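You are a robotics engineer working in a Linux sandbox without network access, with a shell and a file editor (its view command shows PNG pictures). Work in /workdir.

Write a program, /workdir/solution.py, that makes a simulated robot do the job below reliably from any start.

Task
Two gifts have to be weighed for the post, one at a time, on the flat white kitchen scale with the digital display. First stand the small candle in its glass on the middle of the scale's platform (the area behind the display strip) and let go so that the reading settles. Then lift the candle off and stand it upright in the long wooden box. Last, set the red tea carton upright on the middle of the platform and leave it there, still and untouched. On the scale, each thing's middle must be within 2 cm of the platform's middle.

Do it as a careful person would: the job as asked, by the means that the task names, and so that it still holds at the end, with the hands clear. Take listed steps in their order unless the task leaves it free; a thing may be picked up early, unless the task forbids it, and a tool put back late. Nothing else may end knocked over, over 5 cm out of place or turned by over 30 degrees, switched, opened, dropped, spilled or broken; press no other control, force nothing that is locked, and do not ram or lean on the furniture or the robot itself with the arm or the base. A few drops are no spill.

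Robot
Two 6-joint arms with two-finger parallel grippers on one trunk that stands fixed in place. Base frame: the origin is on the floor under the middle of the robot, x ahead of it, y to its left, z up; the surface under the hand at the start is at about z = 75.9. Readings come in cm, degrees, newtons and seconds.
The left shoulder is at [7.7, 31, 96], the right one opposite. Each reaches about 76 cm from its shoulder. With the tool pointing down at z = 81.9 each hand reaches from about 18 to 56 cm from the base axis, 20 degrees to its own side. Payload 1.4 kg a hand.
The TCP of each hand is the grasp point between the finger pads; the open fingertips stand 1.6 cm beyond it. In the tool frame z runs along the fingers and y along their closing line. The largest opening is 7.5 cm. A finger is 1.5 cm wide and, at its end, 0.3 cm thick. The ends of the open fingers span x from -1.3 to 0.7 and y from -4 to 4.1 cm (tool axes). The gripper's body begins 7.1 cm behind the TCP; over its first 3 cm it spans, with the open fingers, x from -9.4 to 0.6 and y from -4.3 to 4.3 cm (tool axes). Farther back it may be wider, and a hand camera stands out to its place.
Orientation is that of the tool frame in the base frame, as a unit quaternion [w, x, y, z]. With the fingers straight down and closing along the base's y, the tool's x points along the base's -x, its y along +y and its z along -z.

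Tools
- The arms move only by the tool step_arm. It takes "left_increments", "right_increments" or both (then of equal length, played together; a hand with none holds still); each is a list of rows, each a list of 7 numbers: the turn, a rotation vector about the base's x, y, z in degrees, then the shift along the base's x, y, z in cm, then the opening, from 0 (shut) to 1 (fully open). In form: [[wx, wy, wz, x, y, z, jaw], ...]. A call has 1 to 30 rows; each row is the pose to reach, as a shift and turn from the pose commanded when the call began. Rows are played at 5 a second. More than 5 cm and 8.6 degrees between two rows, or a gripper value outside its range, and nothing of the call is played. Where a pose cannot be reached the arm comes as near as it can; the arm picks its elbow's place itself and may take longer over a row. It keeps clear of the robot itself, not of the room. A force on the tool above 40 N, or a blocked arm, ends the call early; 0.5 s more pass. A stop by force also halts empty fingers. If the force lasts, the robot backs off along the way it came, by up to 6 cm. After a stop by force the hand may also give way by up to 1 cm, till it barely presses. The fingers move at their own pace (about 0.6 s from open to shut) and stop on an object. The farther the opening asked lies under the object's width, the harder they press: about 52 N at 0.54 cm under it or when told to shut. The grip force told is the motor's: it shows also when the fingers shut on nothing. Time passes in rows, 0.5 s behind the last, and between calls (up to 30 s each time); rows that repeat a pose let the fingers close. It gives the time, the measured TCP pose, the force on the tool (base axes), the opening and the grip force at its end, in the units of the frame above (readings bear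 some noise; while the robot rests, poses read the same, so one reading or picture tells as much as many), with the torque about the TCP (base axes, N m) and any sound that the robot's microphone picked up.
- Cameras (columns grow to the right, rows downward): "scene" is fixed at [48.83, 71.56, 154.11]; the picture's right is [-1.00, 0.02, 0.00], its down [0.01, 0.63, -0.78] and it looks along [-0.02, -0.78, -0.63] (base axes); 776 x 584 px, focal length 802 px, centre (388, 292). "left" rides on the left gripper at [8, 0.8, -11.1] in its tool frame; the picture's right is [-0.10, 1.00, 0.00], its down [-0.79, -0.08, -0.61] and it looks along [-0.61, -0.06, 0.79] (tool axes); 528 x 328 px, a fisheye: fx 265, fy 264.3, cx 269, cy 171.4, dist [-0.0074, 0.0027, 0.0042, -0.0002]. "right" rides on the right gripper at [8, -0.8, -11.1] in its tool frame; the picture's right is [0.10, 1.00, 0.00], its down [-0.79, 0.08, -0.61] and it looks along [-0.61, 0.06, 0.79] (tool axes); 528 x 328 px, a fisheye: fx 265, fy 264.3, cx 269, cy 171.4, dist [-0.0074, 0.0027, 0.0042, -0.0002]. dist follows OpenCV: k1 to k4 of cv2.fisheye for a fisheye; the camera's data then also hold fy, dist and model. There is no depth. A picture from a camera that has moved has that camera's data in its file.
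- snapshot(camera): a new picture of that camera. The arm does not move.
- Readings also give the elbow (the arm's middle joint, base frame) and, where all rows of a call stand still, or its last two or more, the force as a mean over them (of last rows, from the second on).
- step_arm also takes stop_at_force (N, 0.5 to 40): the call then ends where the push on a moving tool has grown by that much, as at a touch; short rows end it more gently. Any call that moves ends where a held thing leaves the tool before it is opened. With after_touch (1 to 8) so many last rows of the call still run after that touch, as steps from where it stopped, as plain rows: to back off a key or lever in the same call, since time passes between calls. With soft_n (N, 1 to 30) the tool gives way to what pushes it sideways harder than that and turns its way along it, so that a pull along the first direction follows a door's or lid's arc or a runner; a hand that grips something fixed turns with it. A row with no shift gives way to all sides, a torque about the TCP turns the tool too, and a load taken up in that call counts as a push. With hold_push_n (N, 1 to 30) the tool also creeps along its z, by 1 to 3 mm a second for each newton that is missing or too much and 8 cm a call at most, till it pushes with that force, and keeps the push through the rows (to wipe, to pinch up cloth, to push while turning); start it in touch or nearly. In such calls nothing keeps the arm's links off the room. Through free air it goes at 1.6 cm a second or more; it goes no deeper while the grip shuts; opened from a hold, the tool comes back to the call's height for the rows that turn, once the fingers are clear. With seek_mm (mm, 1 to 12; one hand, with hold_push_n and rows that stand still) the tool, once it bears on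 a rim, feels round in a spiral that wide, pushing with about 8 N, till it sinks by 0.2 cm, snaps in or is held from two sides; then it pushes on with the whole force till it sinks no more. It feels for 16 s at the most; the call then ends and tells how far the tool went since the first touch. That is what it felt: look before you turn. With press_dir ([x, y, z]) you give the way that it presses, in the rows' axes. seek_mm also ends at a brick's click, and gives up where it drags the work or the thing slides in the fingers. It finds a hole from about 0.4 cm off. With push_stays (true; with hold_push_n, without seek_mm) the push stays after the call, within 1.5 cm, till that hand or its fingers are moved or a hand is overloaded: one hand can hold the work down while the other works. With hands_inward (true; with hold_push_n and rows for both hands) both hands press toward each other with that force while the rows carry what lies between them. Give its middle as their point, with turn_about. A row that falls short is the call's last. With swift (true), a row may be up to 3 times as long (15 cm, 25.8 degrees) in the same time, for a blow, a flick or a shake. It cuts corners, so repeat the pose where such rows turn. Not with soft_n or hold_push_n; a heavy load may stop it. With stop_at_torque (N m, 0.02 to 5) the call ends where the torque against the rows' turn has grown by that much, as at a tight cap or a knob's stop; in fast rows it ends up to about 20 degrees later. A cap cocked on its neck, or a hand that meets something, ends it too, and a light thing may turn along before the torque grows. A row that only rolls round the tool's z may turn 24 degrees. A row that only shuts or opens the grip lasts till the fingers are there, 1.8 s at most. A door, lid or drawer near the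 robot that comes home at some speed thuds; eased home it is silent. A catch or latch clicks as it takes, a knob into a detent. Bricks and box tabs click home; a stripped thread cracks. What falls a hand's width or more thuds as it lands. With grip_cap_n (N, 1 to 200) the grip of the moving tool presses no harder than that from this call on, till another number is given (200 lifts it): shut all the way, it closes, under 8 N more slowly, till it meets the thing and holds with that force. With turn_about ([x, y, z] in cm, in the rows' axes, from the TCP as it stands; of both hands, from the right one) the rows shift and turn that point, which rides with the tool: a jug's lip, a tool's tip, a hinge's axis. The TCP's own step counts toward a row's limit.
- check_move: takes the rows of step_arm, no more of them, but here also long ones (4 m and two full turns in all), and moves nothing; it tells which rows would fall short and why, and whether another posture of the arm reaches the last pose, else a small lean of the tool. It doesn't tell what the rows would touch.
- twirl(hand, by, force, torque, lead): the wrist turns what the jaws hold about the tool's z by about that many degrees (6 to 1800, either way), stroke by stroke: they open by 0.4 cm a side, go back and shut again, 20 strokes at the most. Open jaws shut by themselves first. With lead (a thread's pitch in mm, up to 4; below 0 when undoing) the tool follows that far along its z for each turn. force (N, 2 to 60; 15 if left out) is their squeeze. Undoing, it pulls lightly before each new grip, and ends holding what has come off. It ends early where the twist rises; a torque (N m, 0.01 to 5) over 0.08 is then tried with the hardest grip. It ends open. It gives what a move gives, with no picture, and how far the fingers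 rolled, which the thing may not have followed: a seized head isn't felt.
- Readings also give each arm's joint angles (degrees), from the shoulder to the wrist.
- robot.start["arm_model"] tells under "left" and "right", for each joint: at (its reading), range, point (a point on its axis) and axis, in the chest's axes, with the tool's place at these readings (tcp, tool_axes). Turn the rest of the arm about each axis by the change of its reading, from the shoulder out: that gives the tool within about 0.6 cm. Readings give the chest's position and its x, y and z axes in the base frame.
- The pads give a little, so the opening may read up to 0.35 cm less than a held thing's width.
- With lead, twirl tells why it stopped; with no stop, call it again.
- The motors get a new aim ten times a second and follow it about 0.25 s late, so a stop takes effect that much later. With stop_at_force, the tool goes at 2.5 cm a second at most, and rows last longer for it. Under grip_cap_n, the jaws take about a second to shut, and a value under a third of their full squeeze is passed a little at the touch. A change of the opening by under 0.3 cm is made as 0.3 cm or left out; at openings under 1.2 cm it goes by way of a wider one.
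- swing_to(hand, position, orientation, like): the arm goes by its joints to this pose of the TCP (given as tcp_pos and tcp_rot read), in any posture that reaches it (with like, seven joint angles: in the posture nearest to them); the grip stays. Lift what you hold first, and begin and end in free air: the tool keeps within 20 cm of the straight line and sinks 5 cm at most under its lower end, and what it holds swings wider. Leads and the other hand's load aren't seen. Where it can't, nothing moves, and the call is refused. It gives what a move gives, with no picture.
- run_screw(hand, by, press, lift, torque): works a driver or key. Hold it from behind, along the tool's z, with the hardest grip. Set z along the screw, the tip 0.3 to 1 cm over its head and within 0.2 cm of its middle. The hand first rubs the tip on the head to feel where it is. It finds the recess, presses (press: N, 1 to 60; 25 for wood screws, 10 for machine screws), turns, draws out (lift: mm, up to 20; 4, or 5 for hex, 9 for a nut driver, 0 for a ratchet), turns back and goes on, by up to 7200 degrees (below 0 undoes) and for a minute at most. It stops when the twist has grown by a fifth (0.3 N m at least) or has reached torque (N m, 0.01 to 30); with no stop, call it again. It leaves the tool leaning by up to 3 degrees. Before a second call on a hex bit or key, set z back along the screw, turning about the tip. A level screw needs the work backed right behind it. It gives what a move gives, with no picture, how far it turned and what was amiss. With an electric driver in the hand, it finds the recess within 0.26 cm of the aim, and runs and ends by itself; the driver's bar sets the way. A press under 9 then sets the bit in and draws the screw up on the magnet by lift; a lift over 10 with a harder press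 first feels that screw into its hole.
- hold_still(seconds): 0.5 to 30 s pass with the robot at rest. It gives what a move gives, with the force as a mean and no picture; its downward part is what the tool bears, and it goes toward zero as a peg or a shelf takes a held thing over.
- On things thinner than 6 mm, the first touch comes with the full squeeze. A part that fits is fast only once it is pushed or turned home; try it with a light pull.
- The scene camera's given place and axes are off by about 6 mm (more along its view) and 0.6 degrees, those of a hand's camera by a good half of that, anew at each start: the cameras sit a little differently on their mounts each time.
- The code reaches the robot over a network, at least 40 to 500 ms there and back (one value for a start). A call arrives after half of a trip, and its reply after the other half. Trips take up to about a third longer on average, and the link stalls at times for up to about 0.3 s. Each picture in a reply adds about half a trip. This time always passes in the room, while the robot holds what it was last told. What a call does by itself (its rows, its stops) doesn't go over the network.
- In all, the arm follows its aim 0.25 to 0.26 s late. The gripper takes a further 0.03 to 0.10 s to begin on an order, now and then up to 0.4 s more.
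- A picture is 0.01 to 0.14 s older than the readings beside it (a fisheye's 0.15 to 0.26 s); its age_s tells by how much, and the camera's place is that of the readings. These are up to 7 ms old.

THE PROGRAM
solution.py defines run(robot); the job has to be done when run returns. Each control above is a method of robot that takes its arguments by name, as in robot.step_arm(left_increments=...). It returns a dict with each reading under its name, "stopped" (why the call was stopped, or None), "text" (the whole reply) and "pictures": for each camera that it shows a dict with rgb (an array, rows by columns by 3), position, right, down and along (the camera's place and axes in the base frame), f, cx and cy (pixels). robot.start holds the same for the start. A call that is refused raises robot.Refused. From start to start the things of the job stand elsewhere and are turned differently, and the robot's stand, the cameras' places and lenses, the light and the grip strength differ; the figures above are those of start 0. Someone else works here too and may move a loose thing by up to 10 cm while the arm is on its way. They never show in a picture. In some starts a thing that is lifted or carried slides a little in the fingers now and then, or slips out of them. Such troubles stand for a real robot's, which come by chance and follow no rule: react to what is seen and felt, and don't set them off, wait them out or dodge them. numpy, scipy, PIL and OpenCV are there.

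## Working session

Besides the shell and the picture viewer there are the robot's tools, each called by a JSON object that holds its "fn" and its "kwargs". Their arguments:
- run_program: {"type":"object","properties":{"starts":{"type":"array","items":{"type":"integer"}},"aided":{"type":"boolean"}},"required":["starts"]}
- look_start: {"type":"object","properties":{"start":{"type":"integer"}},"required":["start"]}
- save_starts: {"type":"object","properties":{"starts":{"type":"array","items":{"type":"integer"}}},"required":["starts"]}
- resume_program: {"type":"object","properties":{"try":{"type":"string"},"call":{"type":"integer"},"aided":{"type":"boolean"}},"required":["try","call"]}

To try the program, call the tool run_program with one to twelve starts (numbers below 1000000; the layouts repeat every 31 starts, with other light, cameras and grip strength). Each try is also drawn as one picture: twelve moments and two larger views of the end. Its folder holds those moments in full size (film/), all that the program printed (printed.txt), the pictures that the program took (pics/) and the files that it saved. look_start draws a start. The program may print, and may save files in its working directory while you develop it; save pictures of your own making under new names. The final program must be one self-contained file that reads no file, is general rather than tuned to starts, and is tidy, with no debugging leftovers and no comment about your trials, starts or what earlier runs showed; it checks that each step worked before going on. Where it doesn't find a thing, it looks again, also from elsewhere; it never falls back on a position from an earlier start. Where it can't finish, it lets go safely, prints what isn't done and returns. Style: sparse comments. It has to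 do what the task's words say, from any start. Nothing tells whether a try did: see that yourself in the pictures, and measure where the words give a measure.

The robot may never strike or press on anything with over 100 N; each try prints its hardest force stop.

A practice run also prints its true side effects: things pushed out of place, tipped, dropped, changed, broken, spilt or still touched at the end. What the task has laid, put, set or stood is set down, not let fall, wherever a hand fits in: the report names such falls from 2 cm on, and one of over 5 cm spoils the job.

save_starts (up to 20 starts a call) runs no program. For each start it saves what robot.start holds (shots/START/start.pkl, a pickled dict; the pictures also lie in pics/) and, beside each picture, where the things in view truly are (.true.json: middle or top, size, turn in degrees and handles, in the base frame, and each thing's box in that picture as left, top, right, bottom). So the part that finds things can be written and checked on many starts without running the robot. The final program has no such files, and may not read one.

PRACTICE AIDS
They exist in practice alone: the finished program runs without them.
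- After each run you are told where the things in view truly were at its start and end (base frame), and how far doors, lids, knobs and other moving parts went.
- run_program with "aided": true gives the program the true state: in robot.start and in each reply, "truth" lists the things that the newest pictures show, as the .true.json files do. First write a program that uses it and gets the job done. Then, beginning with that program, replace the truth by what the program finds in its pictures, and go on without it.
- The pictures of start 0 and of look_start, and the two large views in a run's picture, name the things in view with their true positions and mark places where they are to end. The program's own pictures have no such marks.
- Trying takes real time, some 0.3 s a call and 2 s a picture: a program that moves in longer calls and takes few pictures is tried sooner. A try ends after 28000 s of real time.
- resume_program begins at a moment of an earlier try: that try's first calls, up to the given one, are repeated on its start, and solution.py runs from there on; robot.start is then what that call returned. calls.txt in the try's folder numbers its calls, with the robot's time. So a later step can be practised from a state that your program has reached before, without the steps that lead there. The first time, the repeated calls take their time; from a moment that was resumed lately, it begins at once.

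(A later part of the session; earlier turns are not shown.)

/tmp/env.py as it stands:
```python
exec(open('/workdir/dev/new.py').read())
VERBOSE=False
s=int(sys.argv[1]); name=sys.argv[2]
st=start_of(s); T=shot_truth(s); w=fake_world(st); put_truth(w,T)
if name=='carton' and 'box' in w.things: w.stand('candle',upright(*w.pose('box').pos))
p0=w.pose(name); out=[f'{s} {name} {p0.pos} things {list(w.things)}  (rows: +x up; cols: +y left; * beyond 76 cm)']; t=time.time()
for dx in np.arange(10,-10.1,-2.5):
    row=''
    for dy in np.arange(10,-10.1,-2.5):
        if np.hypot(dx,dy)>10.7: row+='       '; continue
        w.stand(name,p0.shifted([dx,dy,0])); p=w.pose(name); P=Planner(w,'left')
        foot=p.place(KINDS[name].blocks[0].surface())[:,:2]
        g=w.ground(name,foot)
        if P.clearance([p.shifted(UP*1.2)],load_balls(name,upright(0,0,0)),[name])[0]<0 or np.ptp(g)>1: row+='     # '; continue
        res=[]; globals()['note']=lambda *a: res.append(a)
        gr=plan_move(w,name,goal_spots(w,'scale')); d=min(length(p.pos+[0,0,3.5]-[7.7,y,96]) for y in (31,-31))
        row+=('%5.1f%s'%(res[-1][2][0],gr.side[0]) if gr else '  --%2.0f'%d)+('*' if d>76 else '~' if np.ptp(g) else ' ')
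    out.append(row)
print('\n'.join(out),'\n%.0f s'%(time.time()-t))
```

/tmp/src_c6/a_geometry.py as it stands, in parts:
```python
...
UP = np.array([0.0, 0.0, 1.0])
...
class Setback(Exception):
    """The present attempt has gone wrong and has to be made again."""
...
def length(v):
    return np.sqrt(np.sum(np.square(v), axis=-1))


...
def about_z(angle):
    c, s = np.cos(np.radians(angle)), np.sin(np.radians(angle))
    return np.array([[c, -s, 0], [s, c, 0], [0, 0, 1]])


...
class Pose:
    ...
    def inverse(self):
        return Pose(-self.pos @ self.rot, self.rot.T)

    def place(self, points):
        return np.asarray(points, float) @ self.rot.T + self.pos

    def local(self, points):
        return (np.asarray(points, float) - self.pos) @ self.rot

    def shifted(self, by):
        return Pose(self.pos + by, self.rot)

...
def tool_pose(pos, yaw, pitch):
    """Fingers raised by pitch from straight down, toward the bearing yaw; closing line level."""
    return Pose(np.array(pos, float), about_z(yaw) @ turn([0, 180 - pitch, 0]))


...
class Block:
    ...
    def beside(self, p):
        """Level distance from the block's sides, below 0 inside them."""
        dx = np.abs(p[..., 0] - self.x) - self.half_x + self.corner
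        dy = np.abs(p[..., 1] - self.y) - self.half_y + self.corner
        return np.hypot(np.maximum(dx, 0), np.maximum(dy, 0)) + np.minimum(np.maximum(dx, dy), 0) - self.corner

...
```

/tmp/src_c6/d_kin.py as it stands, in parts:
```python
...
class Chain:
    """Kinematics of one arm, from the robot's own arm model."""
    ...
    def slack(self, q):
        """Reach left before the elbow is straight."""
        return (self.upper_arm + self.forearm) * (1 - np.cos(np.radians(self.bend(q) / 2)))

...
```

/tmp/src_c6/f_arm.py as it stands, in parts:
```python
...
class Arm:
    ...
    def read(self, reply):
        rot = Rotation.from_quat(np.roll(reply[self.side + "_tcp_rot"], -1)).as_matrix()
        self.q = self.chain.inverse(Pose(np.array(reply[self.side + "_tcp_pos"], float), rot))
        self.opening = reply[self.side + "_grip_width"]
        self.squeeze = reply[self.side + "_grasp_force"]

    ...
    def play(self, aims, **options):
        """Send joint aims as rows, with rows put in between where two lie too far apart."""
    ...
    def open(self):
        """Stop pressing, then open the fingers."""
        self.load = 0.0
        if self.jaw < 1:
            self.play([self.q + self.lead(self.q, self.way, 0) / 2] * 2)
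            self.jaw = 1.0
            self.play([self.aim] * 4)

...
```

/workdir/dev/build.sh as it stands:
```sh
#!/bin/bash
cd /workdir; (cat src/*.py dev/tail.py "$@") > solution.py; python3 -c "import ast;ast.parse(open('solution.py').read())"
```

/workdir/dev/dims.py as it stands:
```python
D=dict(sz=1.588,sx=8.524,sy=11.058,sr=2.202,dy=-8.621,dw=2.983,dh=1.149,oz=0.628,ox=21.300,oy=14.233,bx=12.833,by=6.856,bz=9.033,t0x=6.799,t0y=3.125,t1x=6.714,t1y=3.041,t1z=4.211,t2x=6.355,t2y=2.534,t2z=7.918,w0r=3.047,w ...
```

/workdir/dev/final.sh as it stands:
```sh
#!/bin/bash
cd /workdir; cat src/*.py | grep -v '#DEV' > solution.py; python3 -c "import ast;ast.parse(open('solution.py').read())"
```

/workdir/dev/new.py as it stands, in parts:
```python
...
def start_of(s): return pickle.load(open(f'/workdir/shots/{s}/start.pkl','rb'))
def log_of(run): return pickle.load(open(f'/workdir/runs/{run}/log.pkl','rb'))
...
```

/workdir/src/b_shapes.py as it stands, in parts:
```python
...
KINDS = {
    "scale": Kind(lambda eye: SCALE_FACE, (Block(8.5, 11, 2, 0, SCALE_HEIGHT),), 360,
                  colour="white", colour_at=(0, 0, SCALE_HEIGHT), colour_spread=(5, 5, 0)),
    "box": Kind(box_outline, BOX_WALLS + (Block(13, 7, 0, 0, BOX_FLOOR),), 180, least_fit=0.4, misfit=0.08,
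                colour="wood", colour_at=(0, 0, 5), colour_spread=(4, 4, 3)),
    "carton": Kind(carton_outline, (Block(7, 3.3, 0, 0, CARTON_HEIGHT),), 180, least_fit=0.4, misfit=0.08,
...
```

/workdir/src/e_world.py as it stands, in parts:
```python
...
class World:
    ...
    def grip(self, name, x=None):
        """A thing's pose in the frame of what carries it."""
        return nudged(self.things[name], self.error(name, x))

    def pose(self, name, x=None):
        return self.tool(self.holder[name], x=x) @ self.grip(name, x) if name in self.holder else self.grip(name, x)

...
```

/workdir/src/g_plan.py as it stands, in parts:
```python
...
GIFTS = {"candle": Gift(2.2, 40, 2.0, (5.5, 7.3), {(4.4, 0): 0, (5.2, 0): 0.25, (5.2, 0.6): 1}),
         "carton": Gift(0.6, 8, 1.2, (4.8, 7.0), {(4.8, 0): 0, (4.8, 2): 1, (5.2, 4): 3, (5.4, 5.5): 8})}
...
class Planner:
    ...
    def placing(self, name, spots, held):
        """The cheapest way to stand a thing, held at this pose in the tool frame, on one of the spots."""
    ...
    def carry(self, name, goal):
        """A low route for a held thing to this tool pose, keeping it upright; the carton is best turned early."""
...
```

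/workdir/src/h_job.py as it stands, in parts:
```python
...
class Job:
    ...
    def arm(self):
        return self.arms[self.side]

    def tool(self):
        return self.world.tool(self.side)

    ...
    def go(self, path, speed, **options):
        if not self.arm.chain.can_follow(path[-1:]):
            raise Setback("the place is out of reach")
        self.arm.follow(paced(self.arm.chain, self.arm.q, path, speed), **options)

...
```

```bash
cd /workdir; python dev/ev.py runs/026_* 2>&1 | grep -v 'find scale' | cut -c1-200; sed -n '/^\[1[3-9] /p;/^\[2[0-1] /p' runs/026_start349/dev.txt | grep -v '   \(scale\|box\|carton\) true\|find' | cut -c1-200
```

```text
== 026_start105
   33 candle on scale, off by 0.5
== 026_start114
   34 candle on scale, off by 0.6
   68 step_arm carton [41.0, -9.9, 79.9] -> [49.3, -11.0, 79.9] dyaw -1.0 tilt 0 
   69 MOVED carton [ -0.08  40.67 -10.77 133.49] [  0.3   49.67 -11.67 131.55]
   69 AGAIN something has been moved
== 026_start121
   33 candle on scale, off by 0.6
   87 carton on scale, off by 0.3
== 026_start303
   34 candle on scale, off by 0.4
== 026_start308
   34 candle on scale, off by 0.1
== 026_start339
   34 candle on scale, off by 0.6
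   92 MOVED carton [   0.47   57.2     2.79 -181.41] [ 0.57 57.12  2.94 -1.05]
== 026_start349
   14 step_arm candle [76.9, 11.1, 80.1] -> [82.3, 8.7, 80.1] dyaw 0.0 tilt 0 
   16 MOVED candle [-0.07 77.1  10.84  0.  ] [ 0.46 82.31  8.89  0.  ]
   16 AGAIN something has been moved
   18 MOVED candle [ 0.38 82.55  9.01  0.  ] [ 0.47 82.53  8.82  0.  ]
   18 AGAIN no arm can take the candle to the scale
   30 AGAIN no arm can take the candle to the scale
   41 AGAIN no arm can take the candle to the scale
== 026_start364
   34 candle on scale, off by 0.4
   89 carton on scale, off by 0.1
== 026_start370
   33 candle on scale, off by 0.4
   85 carton on scale, off by 0.3
== 026_start398
   33 candle on scale, off by 0.0
   92 carton on scale, off by 0.4
== 026_start408
   39 candle on scale, off by 0.4
   57 step_arm candle [57.5, 2.5, 81.1] -> [56.4, 2.9, 81.1] dyaw -4.0 tilt 0 
   57 candle on scale, off by 0.9
   57 AGAIN stopped in row 6 (left hand): the held thing left the tool; the commanded pose is now the measured one
   62 MOVED candle [ 0.31 57.52  2.96  0.  ] [ 0.5  57.05  3.1   0.  ]
   82 step_arm candle [70.0, 26.3, 80.4] -> [70.2, 26.3, 80.0] dyaw 1.0 tilt 0 
   86 step_arm carton [41.0, -9.9, 79.9] -> [41.7, -16.6, 79.9] dyaw -2.0 tilt 0 
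   88 MOVED carton [ -0.26  41.8   -9.38 133.83] [  0.73  42.18 -16.65 134.2 ]
   88 AGAIN something has been moved
== 026_start410
   36 candle on scale, off by 0.1
   68 MOVED box [  0.55  33.33   9.63 107.51] [  0.65  33.25   9.63 107.38]
   69 step_arm carton [62.9, -19.1, 79.9] -> [63.4, -29.0, 79.9] dyaw 2.0 tilt 0 
   71 MOVED carton [ -0.34  63.06 -19.48  42.72] [  0.56  63.74 -29.83  45.8 ]
   71 AGAIN something has been moved
   97 carton on scale, off by 0.2
[13 t28]   follow right n=15 miss [ 0.11  0.02 -0.09] [-1.  1. -1.  1. -1.  1.] [-0.1  -0.3   0.09 -0.02  0.09 -0.37] 7.51
[13 t28]  view 0 scene scale:0.81/1.0 box:0.70/1.0 carton:0.71/1.0 tray:0.75/0.7 lamp:0.36/0.8 shaker:0.85/1.0 second:0.82/0.7 napkin:0.53/1.0 candle:0.70/0.6
[13 t28]  view 1 left scale:0.61/1.0 box:0.78/0.7 carton:0.77/0.4 napkin:0.62/0.5
[13 t28]  view 2 left scale:0.76/0.9 box:0.82/0.3 carton:0.72/1.0 tray:0.53/0.7 lamp:0.62/0.4 shaker:0.87/0.5 napkin:0.61/1.0 candle:0.67/1.0
[13 t28]  view 3 right scale:0.67/0.6 box:0.62/0.9 carton:0.66/0.4 tray:0.71/0.2
[13 t28]  view 4 right scale:0.63/1.0 box:0.61/1.0 carton:0.73/1.0 tray:0.52/0.7 lamp:0.76/0.7 napkin:0.56/1.0 candle:0.56/1.0
[13 t28]     candle true [76.9 11.1 80.1] tilt 0 err [ 0.05  0.19 -0.01] yaw 0.0 
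[13 t28] plan candle (np.float64(10.41577526453348), Grasp(side='left', yaw=np.float64(-7.276153216082093), pitch=70, hold=(5.2, 0.6), slope=20))
[13 t28]   routes [1.95 1.98 3.42 3.45 2.43 2.55 3.63 4.02  inf  inf  inf  inf 2.55 3.03 3.75 4.5 ]
[14 t64]   follow left n=24 miss [ 0.   -0.27  0.24] [ 1.  1. -1. -1.  1.  1.] [-0.19  0.19  0.27 -0.45  0.06 -0.34] 7.51
[16 t64] MOVED candle [-0.07 77.1  10.84  0.  ] [ 0.46 82.31  8.89  0.  ]
[16 t64]  view 5 left scale:0.78/0.2 carton:0.65/0.6 tray:0.65/0.6 lamp:0.67/0.7 shaker:0.59/1.0 second:0.72/0.8 napkin:0.67/0.8 candle:0.46/1.0
[16 t64]  view 6 scene scale:0.82/0.2 box:0.67/0.6 carton:0.70/1.0 tray:0.73/0.7 lamp:0.36/0.8 shaker:0.84/1.0 second:0.82/0.7 napkin:0.49/1.0 candle:0.60/0.7
[16 t64]     candle true [82.3  8.7 80.1] tilt 0 err [-0.05  0.76  0.  ] yaw 0.0 
[16 t64] AGAIN something has been moved
[18 t64] MOVED candle [ 0.38 82.55  9.01  0.  ] [ 0.47 82.53  8.82  0.  ]
[18 t64]  view 7 left scale:0.76/0.2 carton:0.65/0.6 tray:0.66/0.6 lamp:0.68/0.7 shaker:0.61/1.0 second:0.68/0.8 napkin:0.67/0.8 candle:0.46/1.0
[18 t64]  view 8 scene scale:0.83/0.3 box:0.67/0.5 carton:0.70/1.0 tray:0.73/0.7 lamp:0.36/0.8 shaker:0.84/1.0 second:0.82/0.7 napkin:0.49/1.0 candle:0.72/0.8
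[18 t64]     candle true [82.3  8.7 80.1] tilt 0 err [0.37 0.02 0.  ] yaw 0.0 
[18 t64] plan candle (inf, None)
[18 t64] AGAIN no arm can take the candle to the scale
[18 t64]   routes [ 1.95  3.45  1.98  3.48  1.95  3.45  1.98  3.48  1.95  3.39  1.98  3.42   inf 15.09   inf 15.12]
[19 t73]   follow left n=24 miss [ 0.02  0.16 -0.  ] [-1. -1.  1.  1. -1. -1.] [-0.18 -0.18  0.13  0.19 -0.63 -0.24] 7.51
[20 t73]   routes [1.74 1.77 1.95 1.98 1.95 2.34 2.16 2.55  inf  inf  inf  inf 2.07 2.82 2.28 3.03]
[21 t77]   follow left n=15 miss [-0.05  0.   -0.07] [ 1.  1. -1.  1. -1. -1.] [ 0.1  -0.35  0.19 -0.34  0.35  0.5 ] 7.51
```

View /workdir/runs/026_start349/film.png

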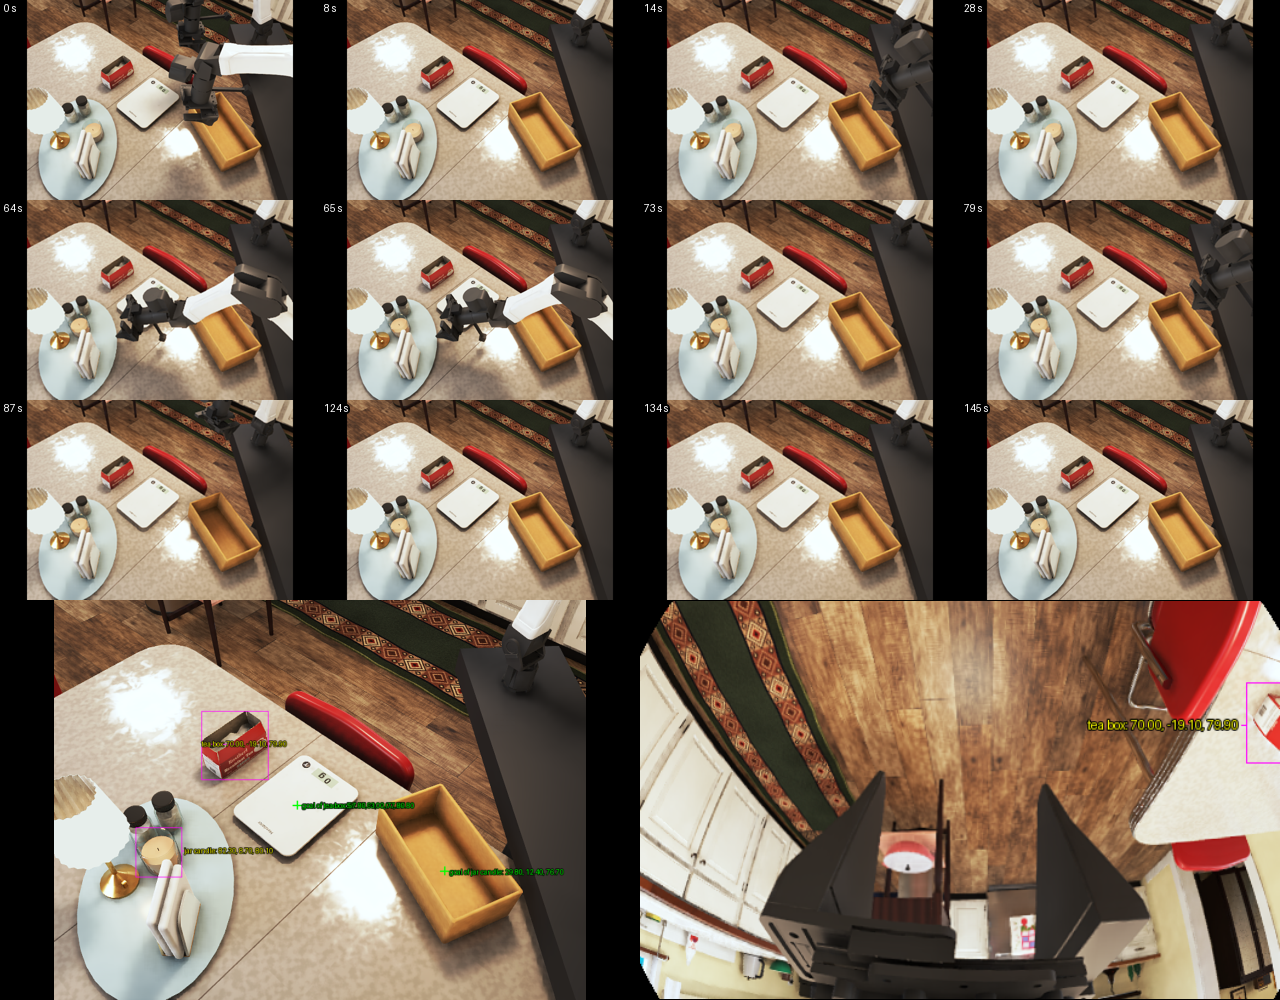

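```bash
cd /workdir; cat > /tmp/r.py <<'E'
exec(open('/workdir/dev/new.py').read())
st=start_of(349); ch=Chain(st,'left')
for z in (81.2,82,83):
    best=max((r,p) for p in range(50,91,2) for r in np.arange(68,80,.1) if ch.slack(ch.inverse(tool_pose([*(ch.base[:2]+r*about_z(-16)[:2,0]),z],-16,p)))>0.05)
    print(z,'farthest TCP (horizontal) %.1f at pitch %d'%best)
print('candle',length(np.array([82.3,8.7])-ch.base[:2]))
L=log_of('026_start121'); last=None
for i,(k,r) in enumerate(L):
    for t in r.get('truth',[]):
        if t['name']=='peg box' and 'centre' in t:
            c=(tuple(t['centre']),t['yaw'])
            if c!=last: print(i,k,r.get('time_s'),c,r.get('left_tcp_pos'),r.get('right_tcp_pos')); last=c
E
python /tmp/r.py
```

```text
81.2 farthest TCP (horizontal) 76.5 at pitch 90
82 farthest TCP (horizontal) 76.7 at pitch 90
83 farthest TCP (horizontal) 76.8 at pitch 90
candle 79.20766440187464
0 start 0.0 ((20.4, 10.4, 80.5), 156.0) [24.28, 31.03, 87.49] [24.43, -31.38, 87.57]
1 step_arm 4.2 ((20.4, 10.3, 80.5), 156.0) [21.51, 52.45, 102.98] [24.49, -31.26, 87.54]
4 step_arm 13.3 ((20.3, 10.2, 80.5), 155.0) [29.04, 15.53, 103.01] [21.62, -52.02, 102.91]
9 step_arm 25.0 ((20.2, 10.1, 80.5), 155.0) [21.48, 51.93, 102.96] [29.06, -15.8, 103.05]
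14 step_arm 68.0 ((20.1, 9.8, 80.5), 154.0) [61.24, 6.92, 87.04] [21.31, -52.41, 102.93]
27 step_arm 92.2 ((20.0, 9.6, 80.5), 154.0) [51.49, -2.3, 85.62] [21.3, -52.42, 102.94]
41 step_arm 147.0 ((20.0, 9.4, 80.5), 153.0) [47.78, 0.4, 91.69] [21.3, -52.43, 102.95]
45 step_arm 152.7 ((20.0, 9.3, 80.5), 153.0) [50.11, -0.84, 87.14] [21.3, -52.43, 102.95]
55 step_arm 172.8 ((19.9, 9.3, 80.5), 153.0) [23.63, 8.54, 91.7] [21.3, -52.43, 102.95]
58 step_arm 179.3 ((19.9, 9.2, 80.5), 153.0) [23.66, 8.41, 81.8] [21.3, -52.44, 102.95]
64 snapshot None ((19.9, 9.2, 80.5), 152.0) None None
79 step_arm 229.0 ((19.9, 9.1, 80.5), 152.0) [21.58, 52.22, 103.39] [51.58, -1.84, 85.03]
83 step_arm 234.3 ((19.9, 9.0, 80.5), 152.0) [21.57, 52.23, 103.4] [51.56, -1.96, 82.34]
```

```bash
cd /workdir; sed -i "s/goal_spots(w,'scale')/[(w.pose('scale').place(PLATFORM_MIDDLE),0)]/" /tmp/env.py; grep -n -A22 '^def hand_solids' src/d_kin.py src/a_geometry.py src/b_shapes.py | cut -d- -f3- | head -50; (python /tmp/env.py 0 candle > /tmp/e0.txt & python /tmp/env.py 8 candle > /tmp/e8.txt; wait); cat /tmp/e0.txt /tmp/e8.txt | cut -c1-120
```

```text
src/d_kin.py:98:def hand_solids(opening):
    """Corners of the hand's convex parts, in the tool frame."""
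    solids = [np.vstack([finger_slice(z, opening, sign) for z in pair])
              for sign in (-1, 1) for pair in zip(FINGER[:, 0], FINGER[1:, 0])]
    wide = max(4.4, opening / 2 + 2.5)
    solids += [np.array(list(itertools.product((x0, x1), (-y, y), (z0, z1)))) for x0, x1, y, z0, z1 in
               ((-9.4, 0.65, wide, -7.0, -6.2), (-9.4, 0.65, 4.4, -8.5, -7), (-7.3, -1.5, 2.9, -24, -7),
                (-13.5, -7, 3.6, -20.5, -13), (-2, 8, 0.8, -12.5, -10.8), (7.1, 10.1, 1.8, -13.4, -10.4))]
    return solids


def hand_balls(opening):
    """The hand as balls (x, y, z, radius) in the tool frame."""
    balls = []
    for z, sign in itertools.product(np.linspace(1.6, -6.3, 11), (-1, 1)):
        corners = finger_slice(z, opening, sign)
        for back, far in (corners[:2], corners[2:]):
            balls += [(*point, 0) for point in np.linspace(back, far, 2 + int(-far[0] / 2))]
    balls += itertools.product((0.6, -4.4, -9.4), np.linspace(-4.3, 4.3, 7), (-6.2, -8), [0])
    balls += [(-4.4, 0, z, 2.9) for z in np.arange(-10, -19, -2.0)] + [(-10, 0, -16.6, 4.5)]
    balls += [(x, 0, -11.6, 1.0) for x in np.arange(-1, 8, 1.2)] + [(8.6, y, -11.9, 1.6) for y in (-0.6, 0.6)]
    return np.array(balls, float)

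0 candle [73.3  7.6 76.8] things ['scale', 'box', 'carton', 'tray', 'lamp', 'shaker', 'second shaker', 'napkins', 'candl
                          #      #      #                      
         --76*     #      #      #      #      #      #        
            #   --75   --75   --76*  --77*     #      #        
     #      #      #   --73  13.9l  10.8l   --75      #      # 
     #      #      #      #   5.7l   2.7l   3.6l  10.0l      # 
     #      #      #      #   2.9l   1.1l   1.3l   2.5l~  2.9r~
            #      #   1.9l~  0.9l~  0.5l~  0.7l~  1.2l~       
         0.2l~  0.3l~  0.3l~  0.3l~  0.3l~  0.6l~  0.7r~       
                       0.4l~  0.4l~  0.4l~                      
43 s
8 candle [76.9 11.1 76.8] things ['scale', 'box', 'carton', 'tray', 'lamp', 'shaker', 'second shaker', 'napkins', 'candl
                          #      #      #                      
         --79*     #      #      #      #      #      #        
            #   --77*  --78*  --78*  --79*     #      #        
     #      #      #   --75   --76*  --77*  --78*     #      # 
     #      #      #      #  10.2l  10.4l   --75   --76*     # 
     #      #      #      #   3.3l   2.5l   3.6l   6.2l~  --75~
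            #      #   2.5l~  1.1l~  1.1l~  1.3l~  2.6l~       
         0.3l~  0.4l~  0.5l~  0.5l~  0.6l~  0.8l~  1.5l~       
                       0.4l~  0.5l~  0.5l~                      
30 s
```

```bash
cd /workdir; ls runs | cut -c1-3 | uniq | tr '\n' ' '; d=$(ls -d runs/016_* | head -1); sed -n '/finally: pickle.dump/,$p' $d/solution.py
```

```text
003 004 005 006 007 008 009 010 011 012 013 014 015 016 017 018 019 026     finally: pickle.dump(LOG, open('log.pkl', 'wb')); print('calls', len(LOG), 'cpu %.0f' % (time.process_time() - t))
import random
DROPPED = set()
_set_down = Job.set_down
def set_down(self, name, target):
    key = len(self.left_to_do)
    if key in DROPPED or key != 2: return _set_down(self, name, target)
    DROPPED.add(key)
    pose = target.shifted(-target.rot @ self.world.grip(name).pos)
    self.reach(pose.shifted(random.SystemRandom().uniform(3, 9) * UP))
    self.arm.jaw = 1.0; self.arm.play([self.arm.aim] * 4)
    r = self.robot.snapshot(camera="scene"); t = TRUTH.get(name)
    print("DROP", name, "from", self.world.pose(name).pos.round(1), "to", t and (t[0], t[2], t[3] == len(LOG) - 1))
    raise Setback("dropped")
Job.set_down = set_down
```

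```bash
cd /workdir; cat > /tmp/edge_drop.py <<'E'
import random
STEPS = STEPS[2:]
DROPPED = []
_hover = Job.hover
def hover(self, name, spots):
    if DROPPED: return _hover(self, name, spots)
    DROPPED.append(1)
    planner, held = self.planner(), self.world.grip(name)
    stop = planner.placing(name, spots, held)
    path = planner.carry(name, stop.pose.shifted(UP * 3))
    before = random.SystemRandom().uniform(0, 3.5)
    gaps = [KINDS["scale"].blocks[0].beside(self.world.pose("scale").local(self.world.tool(self.side, q).place(held.pos))) for q in path]
    self.go(path[:int(np.argmax(np.array(gaps) < before)) + 1], GIFTS[name].speed)
    self.arm.jaw = 1.0; self.arm.play([self.arm.aim] * 4)
    r = self.robot.snapshot(camera="scene"); t = TRUTH.get(name)
    print("DROP %.1f before the edge" % before, "from", self.world.pose(name).pos.round(1), "to", t and (t[0], t[2], t[3] == len(LOG) - 1))
    raise Setback("dropped")
Job.hover = hover
E
dev/build.sh /tmp/edge_drop.py
```

```text
(no output)
```

{"fn": "run_program", "kwargs": {"starts": [0,1,2,5,8,9,3,10], "aided": true}}

```text
start 0: the program ran to its end; ended at 137 s after 60 calls; force stops 0; side effects: none; picture: runs/027_start0/film.png
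truly, at the start (base frame, cm): jar candle middle [73.3, 7.6, 80.1], turned -135.0 degrees; kitchen scale pan top [54.3, -6.5, 77.8], turned -45.0 degrees; peg box top [26.2, 8.8, 76.7], turned 95.0 degrees; tea box middle [66.5, -22.6, 79.9], turned -135.0 degrees; kitchen scale tare button middle [50.8, -17.7, 77.9], slid to -0.0 (shut 0.0, open 0.2); peg box middle [26.2, 8.8, 80.5], turned 95.0 degrees; kitchen scale middle [53.0, -7.8, 76.9], turned -45.0 degrees
truly, at the end (base frame, cm): jar candle middle [73.3, 7.6, 80.1], turned -135.0 degrees; kitchen scale pan top [54.3, -6.5, 77.8], turned -45.0 degrees; peg box top [26.2, 8.8, 76.7], turned 95.0 degrees; tea box middle [54.6, -6.2, 81.7], turned 178.0 degrees
truly, parts that move: kitchen scale tare button slides from 0 (shut) to 2 (open) mm: -0 at the start, -0 to -0 on the way, -0 at the end; table lamp switch turns from 0 (shut) to 50 (open) degrees: 50 at the start, 50 to 50 on the way, 50 at the end
DROP 1.1 before the edge from [ 59.1 -14.1  79.3] to (array([ 59.5, -14.9,  81.6]), 11, True)
Setback: dropped
calls 61 cpu 51

start 1: the program ran to its end; ended at 150 s after 59 calls; force stops 0; side effects: none; picture: runs/027_start1/film.png
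truly, at the start (base frame, cm): jar candle middle [71.2, -16.8, 80.1], turned 135.0 degrees; kitchen scale pan top [57.1, 2.3, 77.8], turned -135.0 degrees; peg box top [67.6, 29.0, 76.7], turned -37.0 degrees; tea box middle [41.0, -9.9, 79.9], turned 135.0 degrees; kitchen scale tare button middle [45.9, 5.7, 77.9], slid to -0.0 (shut 0.0, open 0.2); kitchen scale middle [55.9, 3.5, 76.9], turned -135.0 degrees; peg box middle [67.6, 29.0, 80.5], turned -37.0 degrees; table pepper shaker middle [60.0, -21.8, 81.0], turned 135.0 degrees; table salt shaker middle [63.3, -26.5, 81.0], turned 135.0 degrees
truly, at the end (base frame, cm): jar candle middle [71.2, -16.8, 80.1], turned 135.0 degrees; peg box top [67.6, 29.0, 76.7], turned -37.0 degrees; tea box middle [57.2, 2.1, 81.7], turned -178.0 degrees
truly, parts that move: kitchen scale tare button slides from 0 (shut) to 2 (open) mm: -0 at the start, -0 to -0 on the way, -0 at the end; table lamp switch turns from 0 (shut) to 50 (open) degrees: 50 at the start, 50 to 50 on the way, 50 at the end
Setback: stopped in row 13 (left hand): the held thing left the tool; the commanded pose is now the measured one
calls 60 cpu 53

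start 2: the program ran to its end; ended at 161 s after 81 calls; force stops 0; side effects: none; picture: runs/027_start2/film.png
truly, at the start (base frame, cm): jar candle middle [73.3, 7.6, 80.1], turned -135.0 degrees; kitchen scale pan top [54.3, -6.5, 77.8], turned -45.0 degrees; peg box top [31.1, 2.1, 76.7], turned -140.0 degrees; tea box middle [66.5, -22.6, 79.9], turned -135.0 degrees; kitchen scale tare button middle [50.8, -17.7, 77.9], slid to -0.0 (shut 0.0, open 0.2); kitchen scale middle [53.0, -7.8, 76.9], turned -45.0 degrees; peg box middle [31.1, 2.1, 80.5], turned -140.0 degrees
truly, at the end (base frame, cm): jar candle middle [73.3, 7.6, 80.1], turned -135.0 degrees; kitchen scale pan top [54.3, -6.5, 77.8], turned -45.0 degrees; peg box top [31.1, 2.1, 76.7], turned -140.0 degrees; tea box middle [54.4, -6.5, 81.7], turned 177.0 degrees
truly, parts that move: kitchen scale tare button slides from 0 (shut) to 2 (open) mm: -0 at the start, -0 to -0 on the way, -0 at the end; table lamp switch turns from 0 (shut) to 50 (open) degrees: 50 at the start, 50 to 50 on the way, 50 at the end
Setback: something has been moved
DROP 3.3 before the edge from [ 57.1 -19.5  80.7] to (array([ 57.5, -20.3,  81.1]), 11, True)
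Setback: dropped
calls 82 cpu 61

start 5: the program ran to its end; ended at 138 s after 62 calls; force stops 0; side effects: none; picture: runs/027_start5/film.png
truly, at the start (base frame, cm): jar candle middle [71.2, -16.8, 80.1], turned 135.0 degrees; kitchen scale pan top [57.1, 2.3, 77.8], turned -135.0 degrees; tea box middle [41.0, -9.9, 79.9], turned 135.0 degrees; kitchen scale tare button middle [45.9, 5.7, 77.9], slid to -0.0 (shut 0.0, open 0.2); kitchen scale middle [55.9, 3.5, 76.9], turned -135.0 degrees; peg box middle [74.0, 30.3, 80.5], turned -139.0 degrees; table pepper shaker middle [60.0, -21.8, 81.0], turned 135.0 degrees; table salt shaker middle [63.3, -26.5, 81.0], turned 135.0 degrees
truly, at the end (base frame, cm): jar candle middle [71.2, -16.8, 80.1], turned 135.0 degrees; tea box middle [57.3, 2.3, 81.7], turned -178.0 degrees
truly, parts that move: kitchen scale tare button slides from 0 (shut) to 2 (open) mm: -0 at the start, -0 to -0 on the way, -0 at the end; table lamp switch turns from 0 (shut) to 50 (open) degrees: 50 at the start, 50 to 50 on the way, 50 at the end
DROP 3.2 before the edge from [48.  -4.2 80.2] to (array([46.2, -5.1, 81.1]), 9, True)
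Setback: dropped
calls 63 cpu 51

start 8: the program ran to its end; ended at 150 s after 67 calls; force stops 0; side effects: none; picture: runs/027_start8/film.png
truly, at the start (base frame, cm): jar candle middle [76.9, 11.1, 80.1], turned -135.0 degrees; kitchen scale pan top [57.8, -3.0, 77.8], turned -45.0 degrees; peg box top [29.8, 12.4, 76.7], turned 112.0 degrees; tea box middle [70.0, -19.1, 79.9], turned -135.0 degrees; kitchen scale tare button middle [54.4, -14.2, 77.9], slid to -0.0 (shut 0.0, open 0.2); kitchen scale middle [56.6, -4.2, 76.9], turned -45.0 degrees; peg box middle [29.8, 12.4, 80.5], turned 112.0 degrees
truly, at the end (base frame, cm): jar candle middle [76.9, 11.1, 80.1], turned -135.0 degrees; kitchen scale pan top [57.8, -3.0, 77.8], turned -45.0 degrees; peg box top [29.8, 12.4, 76.7], turned 112.0 degrees; tea box middle [58.1, -2.8, 81.7], turned 178.0 degrees
truly, parts that move: kitchen scale tare button slides from 0 (shut) to 2 (open) mm: -0 at the start, -0 to -0 on the way, -0 at the end; table lamp switch turns from 0 (shut) to 50 (open) degrees: 50 at the start, 50 to 50 on the way, 50 at the end
Setback: something has been moved
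DROP 2.2 before the edge from [ 61.3 -14.   79.6] to (array([ 61.9, -14.6,  81.3]), 11, True)
Setback: dropped
calls 68 cpu 53

start 9: the program ran to its end; ended at 150 s after 63 calls; force stops 0; side effects: none; picture: runs/027_start9/film.png
truly, at the start (base frame, cm): jar candle middle [71.2, -16.8, 80.1], turned 135.0 degrees; kitchen scale pan top [57.1, 2.3, 77.8], turned -135.0 degrees; peg box top [70.6, 31.7, 76.7], turned -110.0 degrees; tea box middle [41.0, -9.9, 79.9], turned 135.0 degrees; kitchen scale tare button middle [45.9, 5.7, 77.9], slid to -0.0 (shut 0.0, open 0.2); kitchen scale middle [55.9, 3.5, 76.9], turned -135.0 degrees; peg box middle [70.6, 31.7, 80.5], turned -110.0 degrees; table pepper shaker middle [60.0, -21.8, 81.0], turned 135.0 degrees; table salt shaker middle [63.3, -26.5, 81.0], turned 135.0 degrees
truly, at the end (base frame, cm): jar candle middle [71.2, -16.8, 80.1], turned 135.0 degrees; kitchen scale pan top [57.1, 2.3, 77.8], turned -135.0 degrees; peg box top [70.6, 31.7, 76.7], turned -110.0 degrees; tea box middle [57.4, 2.2, 81.7], turned -178.0 degrees
truly, parts that move: kitchen scale tare button slides from 0 (shut) to 2 (open) mm: -0 at the start, -0 to -0 on the way, -0 at the end; table lamp switch turns from 0 (shut) to 50 (open) degrees: 50 at the start, 50 to 50 on the way, 50 at the end
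DROP 1.7 before the edge from [48.4 -3.4 80. ] to (array([47.2, -4.2, 81.2]), 11, True)
Setback: dropped
calls 64 cpu 53

start 3: the program ran to its end; ended at 142 s after 62 calls; force stops 0; side effects: none; picture: runs/027_start3/film.png
truly, at the start (base frame, cm): jar candle middle [69.8, 11.1, 80.1], turned -135.0 degrees; kitchen scale pan top [50.8, -3.0, 77.8], turned -45.0 degrees; peg box top [25.0, 8.8, 76.7], turned -88.0 degrees; tea box middle [62.9, -19.1, 79.9], turned -135.0 degrees; kitchen scale tare button middle [47.3, -14.2, 77.9], slid to -0.0 (shut 0.0, open 0.2); kitchen scale middle [49.5, -4.2, 76.9], turned -45.0 degrees; peg box middle [25.0, 8.8, 80.5], turned -88.0 degrees
truly, at the end (base frame, cm): jar candle middle [69.8, 11.1, 80.1], turned -135.0 degrees; kitchen scale pan top [50.8, -3.0, 77.8], turned -45.0 degrees; peg box top [25.0, 8.8, 76.7], turned -88.0 degrees; tea box middle [50.7, -2.8, 81.7], turned -179.0 degrees
truly, parts that move: kitchen scale tare button slides from 0 (shut) to 2 (open) mm: -0 at the start, -0 to -0 on the way, -0 at the end; table lamp switch turns from 0 (shut) to 50 (open) degrees: 50 at the start, 50 to 50 on the way, 50 at the end
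Setback: stopped in row 13 (right hand): the held thing left the tool; the commanded pose is now the measured one
calls 63 cpu 52

start 10: the program ran to its end; ended at 149 s after 63 calls; force stops 0; side effects: none; picture: runs/027_start10/film.png
truly, at the start (base frame, cm): jar candle middle [71.2, -16.8, 80.1], turned 135.0 degrees; kitchen scale pan top [57.1, 2.3, 77.8], turned -135.0 degrees; tea box middle [41.0, -9.9, 79.9], turned 135.0 degrees; kitchen scale tare button middle [45.9, 5.7, 77.9], slid to -0.0 (shut 0.0, open 0.2); kitchen scale middle [55.9, 3.5, 76.9], turned -135.0 degrees
truly, at the end (base frame, cm): jar candle middle [71.2, -16.8, 80.1], turned 135.0 degrees; tea box middle [57.3, 2.1, 81.7], turned -177.0 degrees
truly, parts that move: kitchen scale tare button slides from 0 (shut) to 2 (open) mm: -0 at the start, -0 to -0 on the way, -0 at the end; table lamp switch turns from 0 (shut) to 50 (open) degrees: 50 at the start, 50 to 50 on the way, 50 at the end
DROP 1.3 before the edge from [50.  -2.7 80.4] to (array([48.4, -3.4, 81.4]), 12, True)
Setback: dropped
calls 64 cpu 50
```

```bash
cd /workdir; dev/final.sh; wc -l solution.py; grep -n 'note(\|report(\|#DEV\|truth\|open(\|pickle\|NEEDED\|self.found\|\.matches' solution.py; awk 'length>120{print FILENAME": "FNR}' solution.py; python - <<'E'
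import ast,re,collections
s=open('/workdir/solution.py').read(); t=ast.parse(s)
c=collections.Counter(re.findall(r'[A-Za-z_]\w*',s))
names=set()
for n in ast.walk(t):
    if isinstance(n,(ast.FunctionDef,ast.ClassDef)): names.add(n.name)
    if isinstance(n,ast.Name) and isinstance(n.ctx,ast.Store): names.add(n.id)
    if isinstance(n,ast.Attribute) and isinstance(n.ctx,ast.Store): names.add(n.attr)
    if isinstance(n,ast.alias): names.add((n.asname or n.name).split('.')[0])
print('used once:',[n for n in names if c[n]<2])
E
grep -n '#' solution.py | cut -c1-150; sed -n 1,30p solution.py
```

```text
1729 solution.py
1115:    def open(self):
1640:        self.arm.open()
used once: ['run', '__matmul__']
29:# ---------------------------------------------------------------- geometry
149:# ---------------------------------------------------------------- what the things look like
150:# An outline has one row per edge point: place, direction, a point on its inner side, and the
151:# Lab colour direction in which the inner side differs from the outer (zeros: any).
334:# What may be stood on: (name, half sizes, squareness of its edge, height).
351:# ---------------------------------------------------------------- pictures
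451:# ---------------------------------------------------------------- the arms' build
453:LEAST_BEND = 17.5  # a straighter elbow lets the hand sag and sway
536:# A finger by slices along the tool's z: (z, x of its far edge, thickness there, thickness at its back).
572:# ---------------------------------------------------------------- where everything is
693:            self.belief.loosen(name, LEANING_SPREAD)  # it may stand across an edge
721:    # ------------------------------------------------------------ fitting outlines
774:            rows[BOX_HULL.crossed(box.local(beyond), box.local(view.pose.pos)), 9:] = ANY  # wax against wood
867:    # ------------------------------------------------------------ searching
885:                expected = CHANCE * (1 - sample(view.colour("glare"), uv))  # no edge shows in overexposed parts
1012:# ---------------------------------------------------------------- driving the soft joints
1014:STIFFNESS = np.array([80.0, 80, 80, 10, 10, 10])  # N m per radian
1133:# ---------------------------------------------------------------- planning
1149:    holds: dict  # the cost of each place for the TCP: (height, distance short of the middle)
1301:    # ------------------------------------------------------------ routes, as lists of joint readings
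1426:# ---------------------------------------------------------------- the job
1447:    # ------------------------------------------------------------ moving the arm at work
1485:    # ------------------------------------------------------------ looking
1537:    # ------------------------------------------------------------ picking up
1591:    # ------------------------------------------------------------ setting down
1645:    # ------------------------------------------------------------ the steps
1660:                self.retakes = 2  # it has slipped out: even where it fell into its place, it is stood anew
"""Weigh the candle, stand it in the wooden box, then leave the tea carton on the scale.

Lengths are in cm and angles in degrees, in the robot's base frame. Things are found by fitting
their outlines to the pictures; the same fits calibrate the cameras and the arms' joints.
"""
import copy
import itertools
from contextlib import suppress
from dataclasses import dataclass

import cv2
import numpy as np
from scipy.spatial.transform import Rotation

TABLE = 76.0
UP = np.array([0.0, 0.0, 1.0])
SIDES = {"left": 1, "right": -1}
FULL_OPENING = 7.5


class Setback(Exception):
    """The present attempt has gone wrong and has to be made again."""


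class NoWay(Setback):
    """Nothing can be planned from what is known now."""


# ---------------------------------------------------------------- geometry
```

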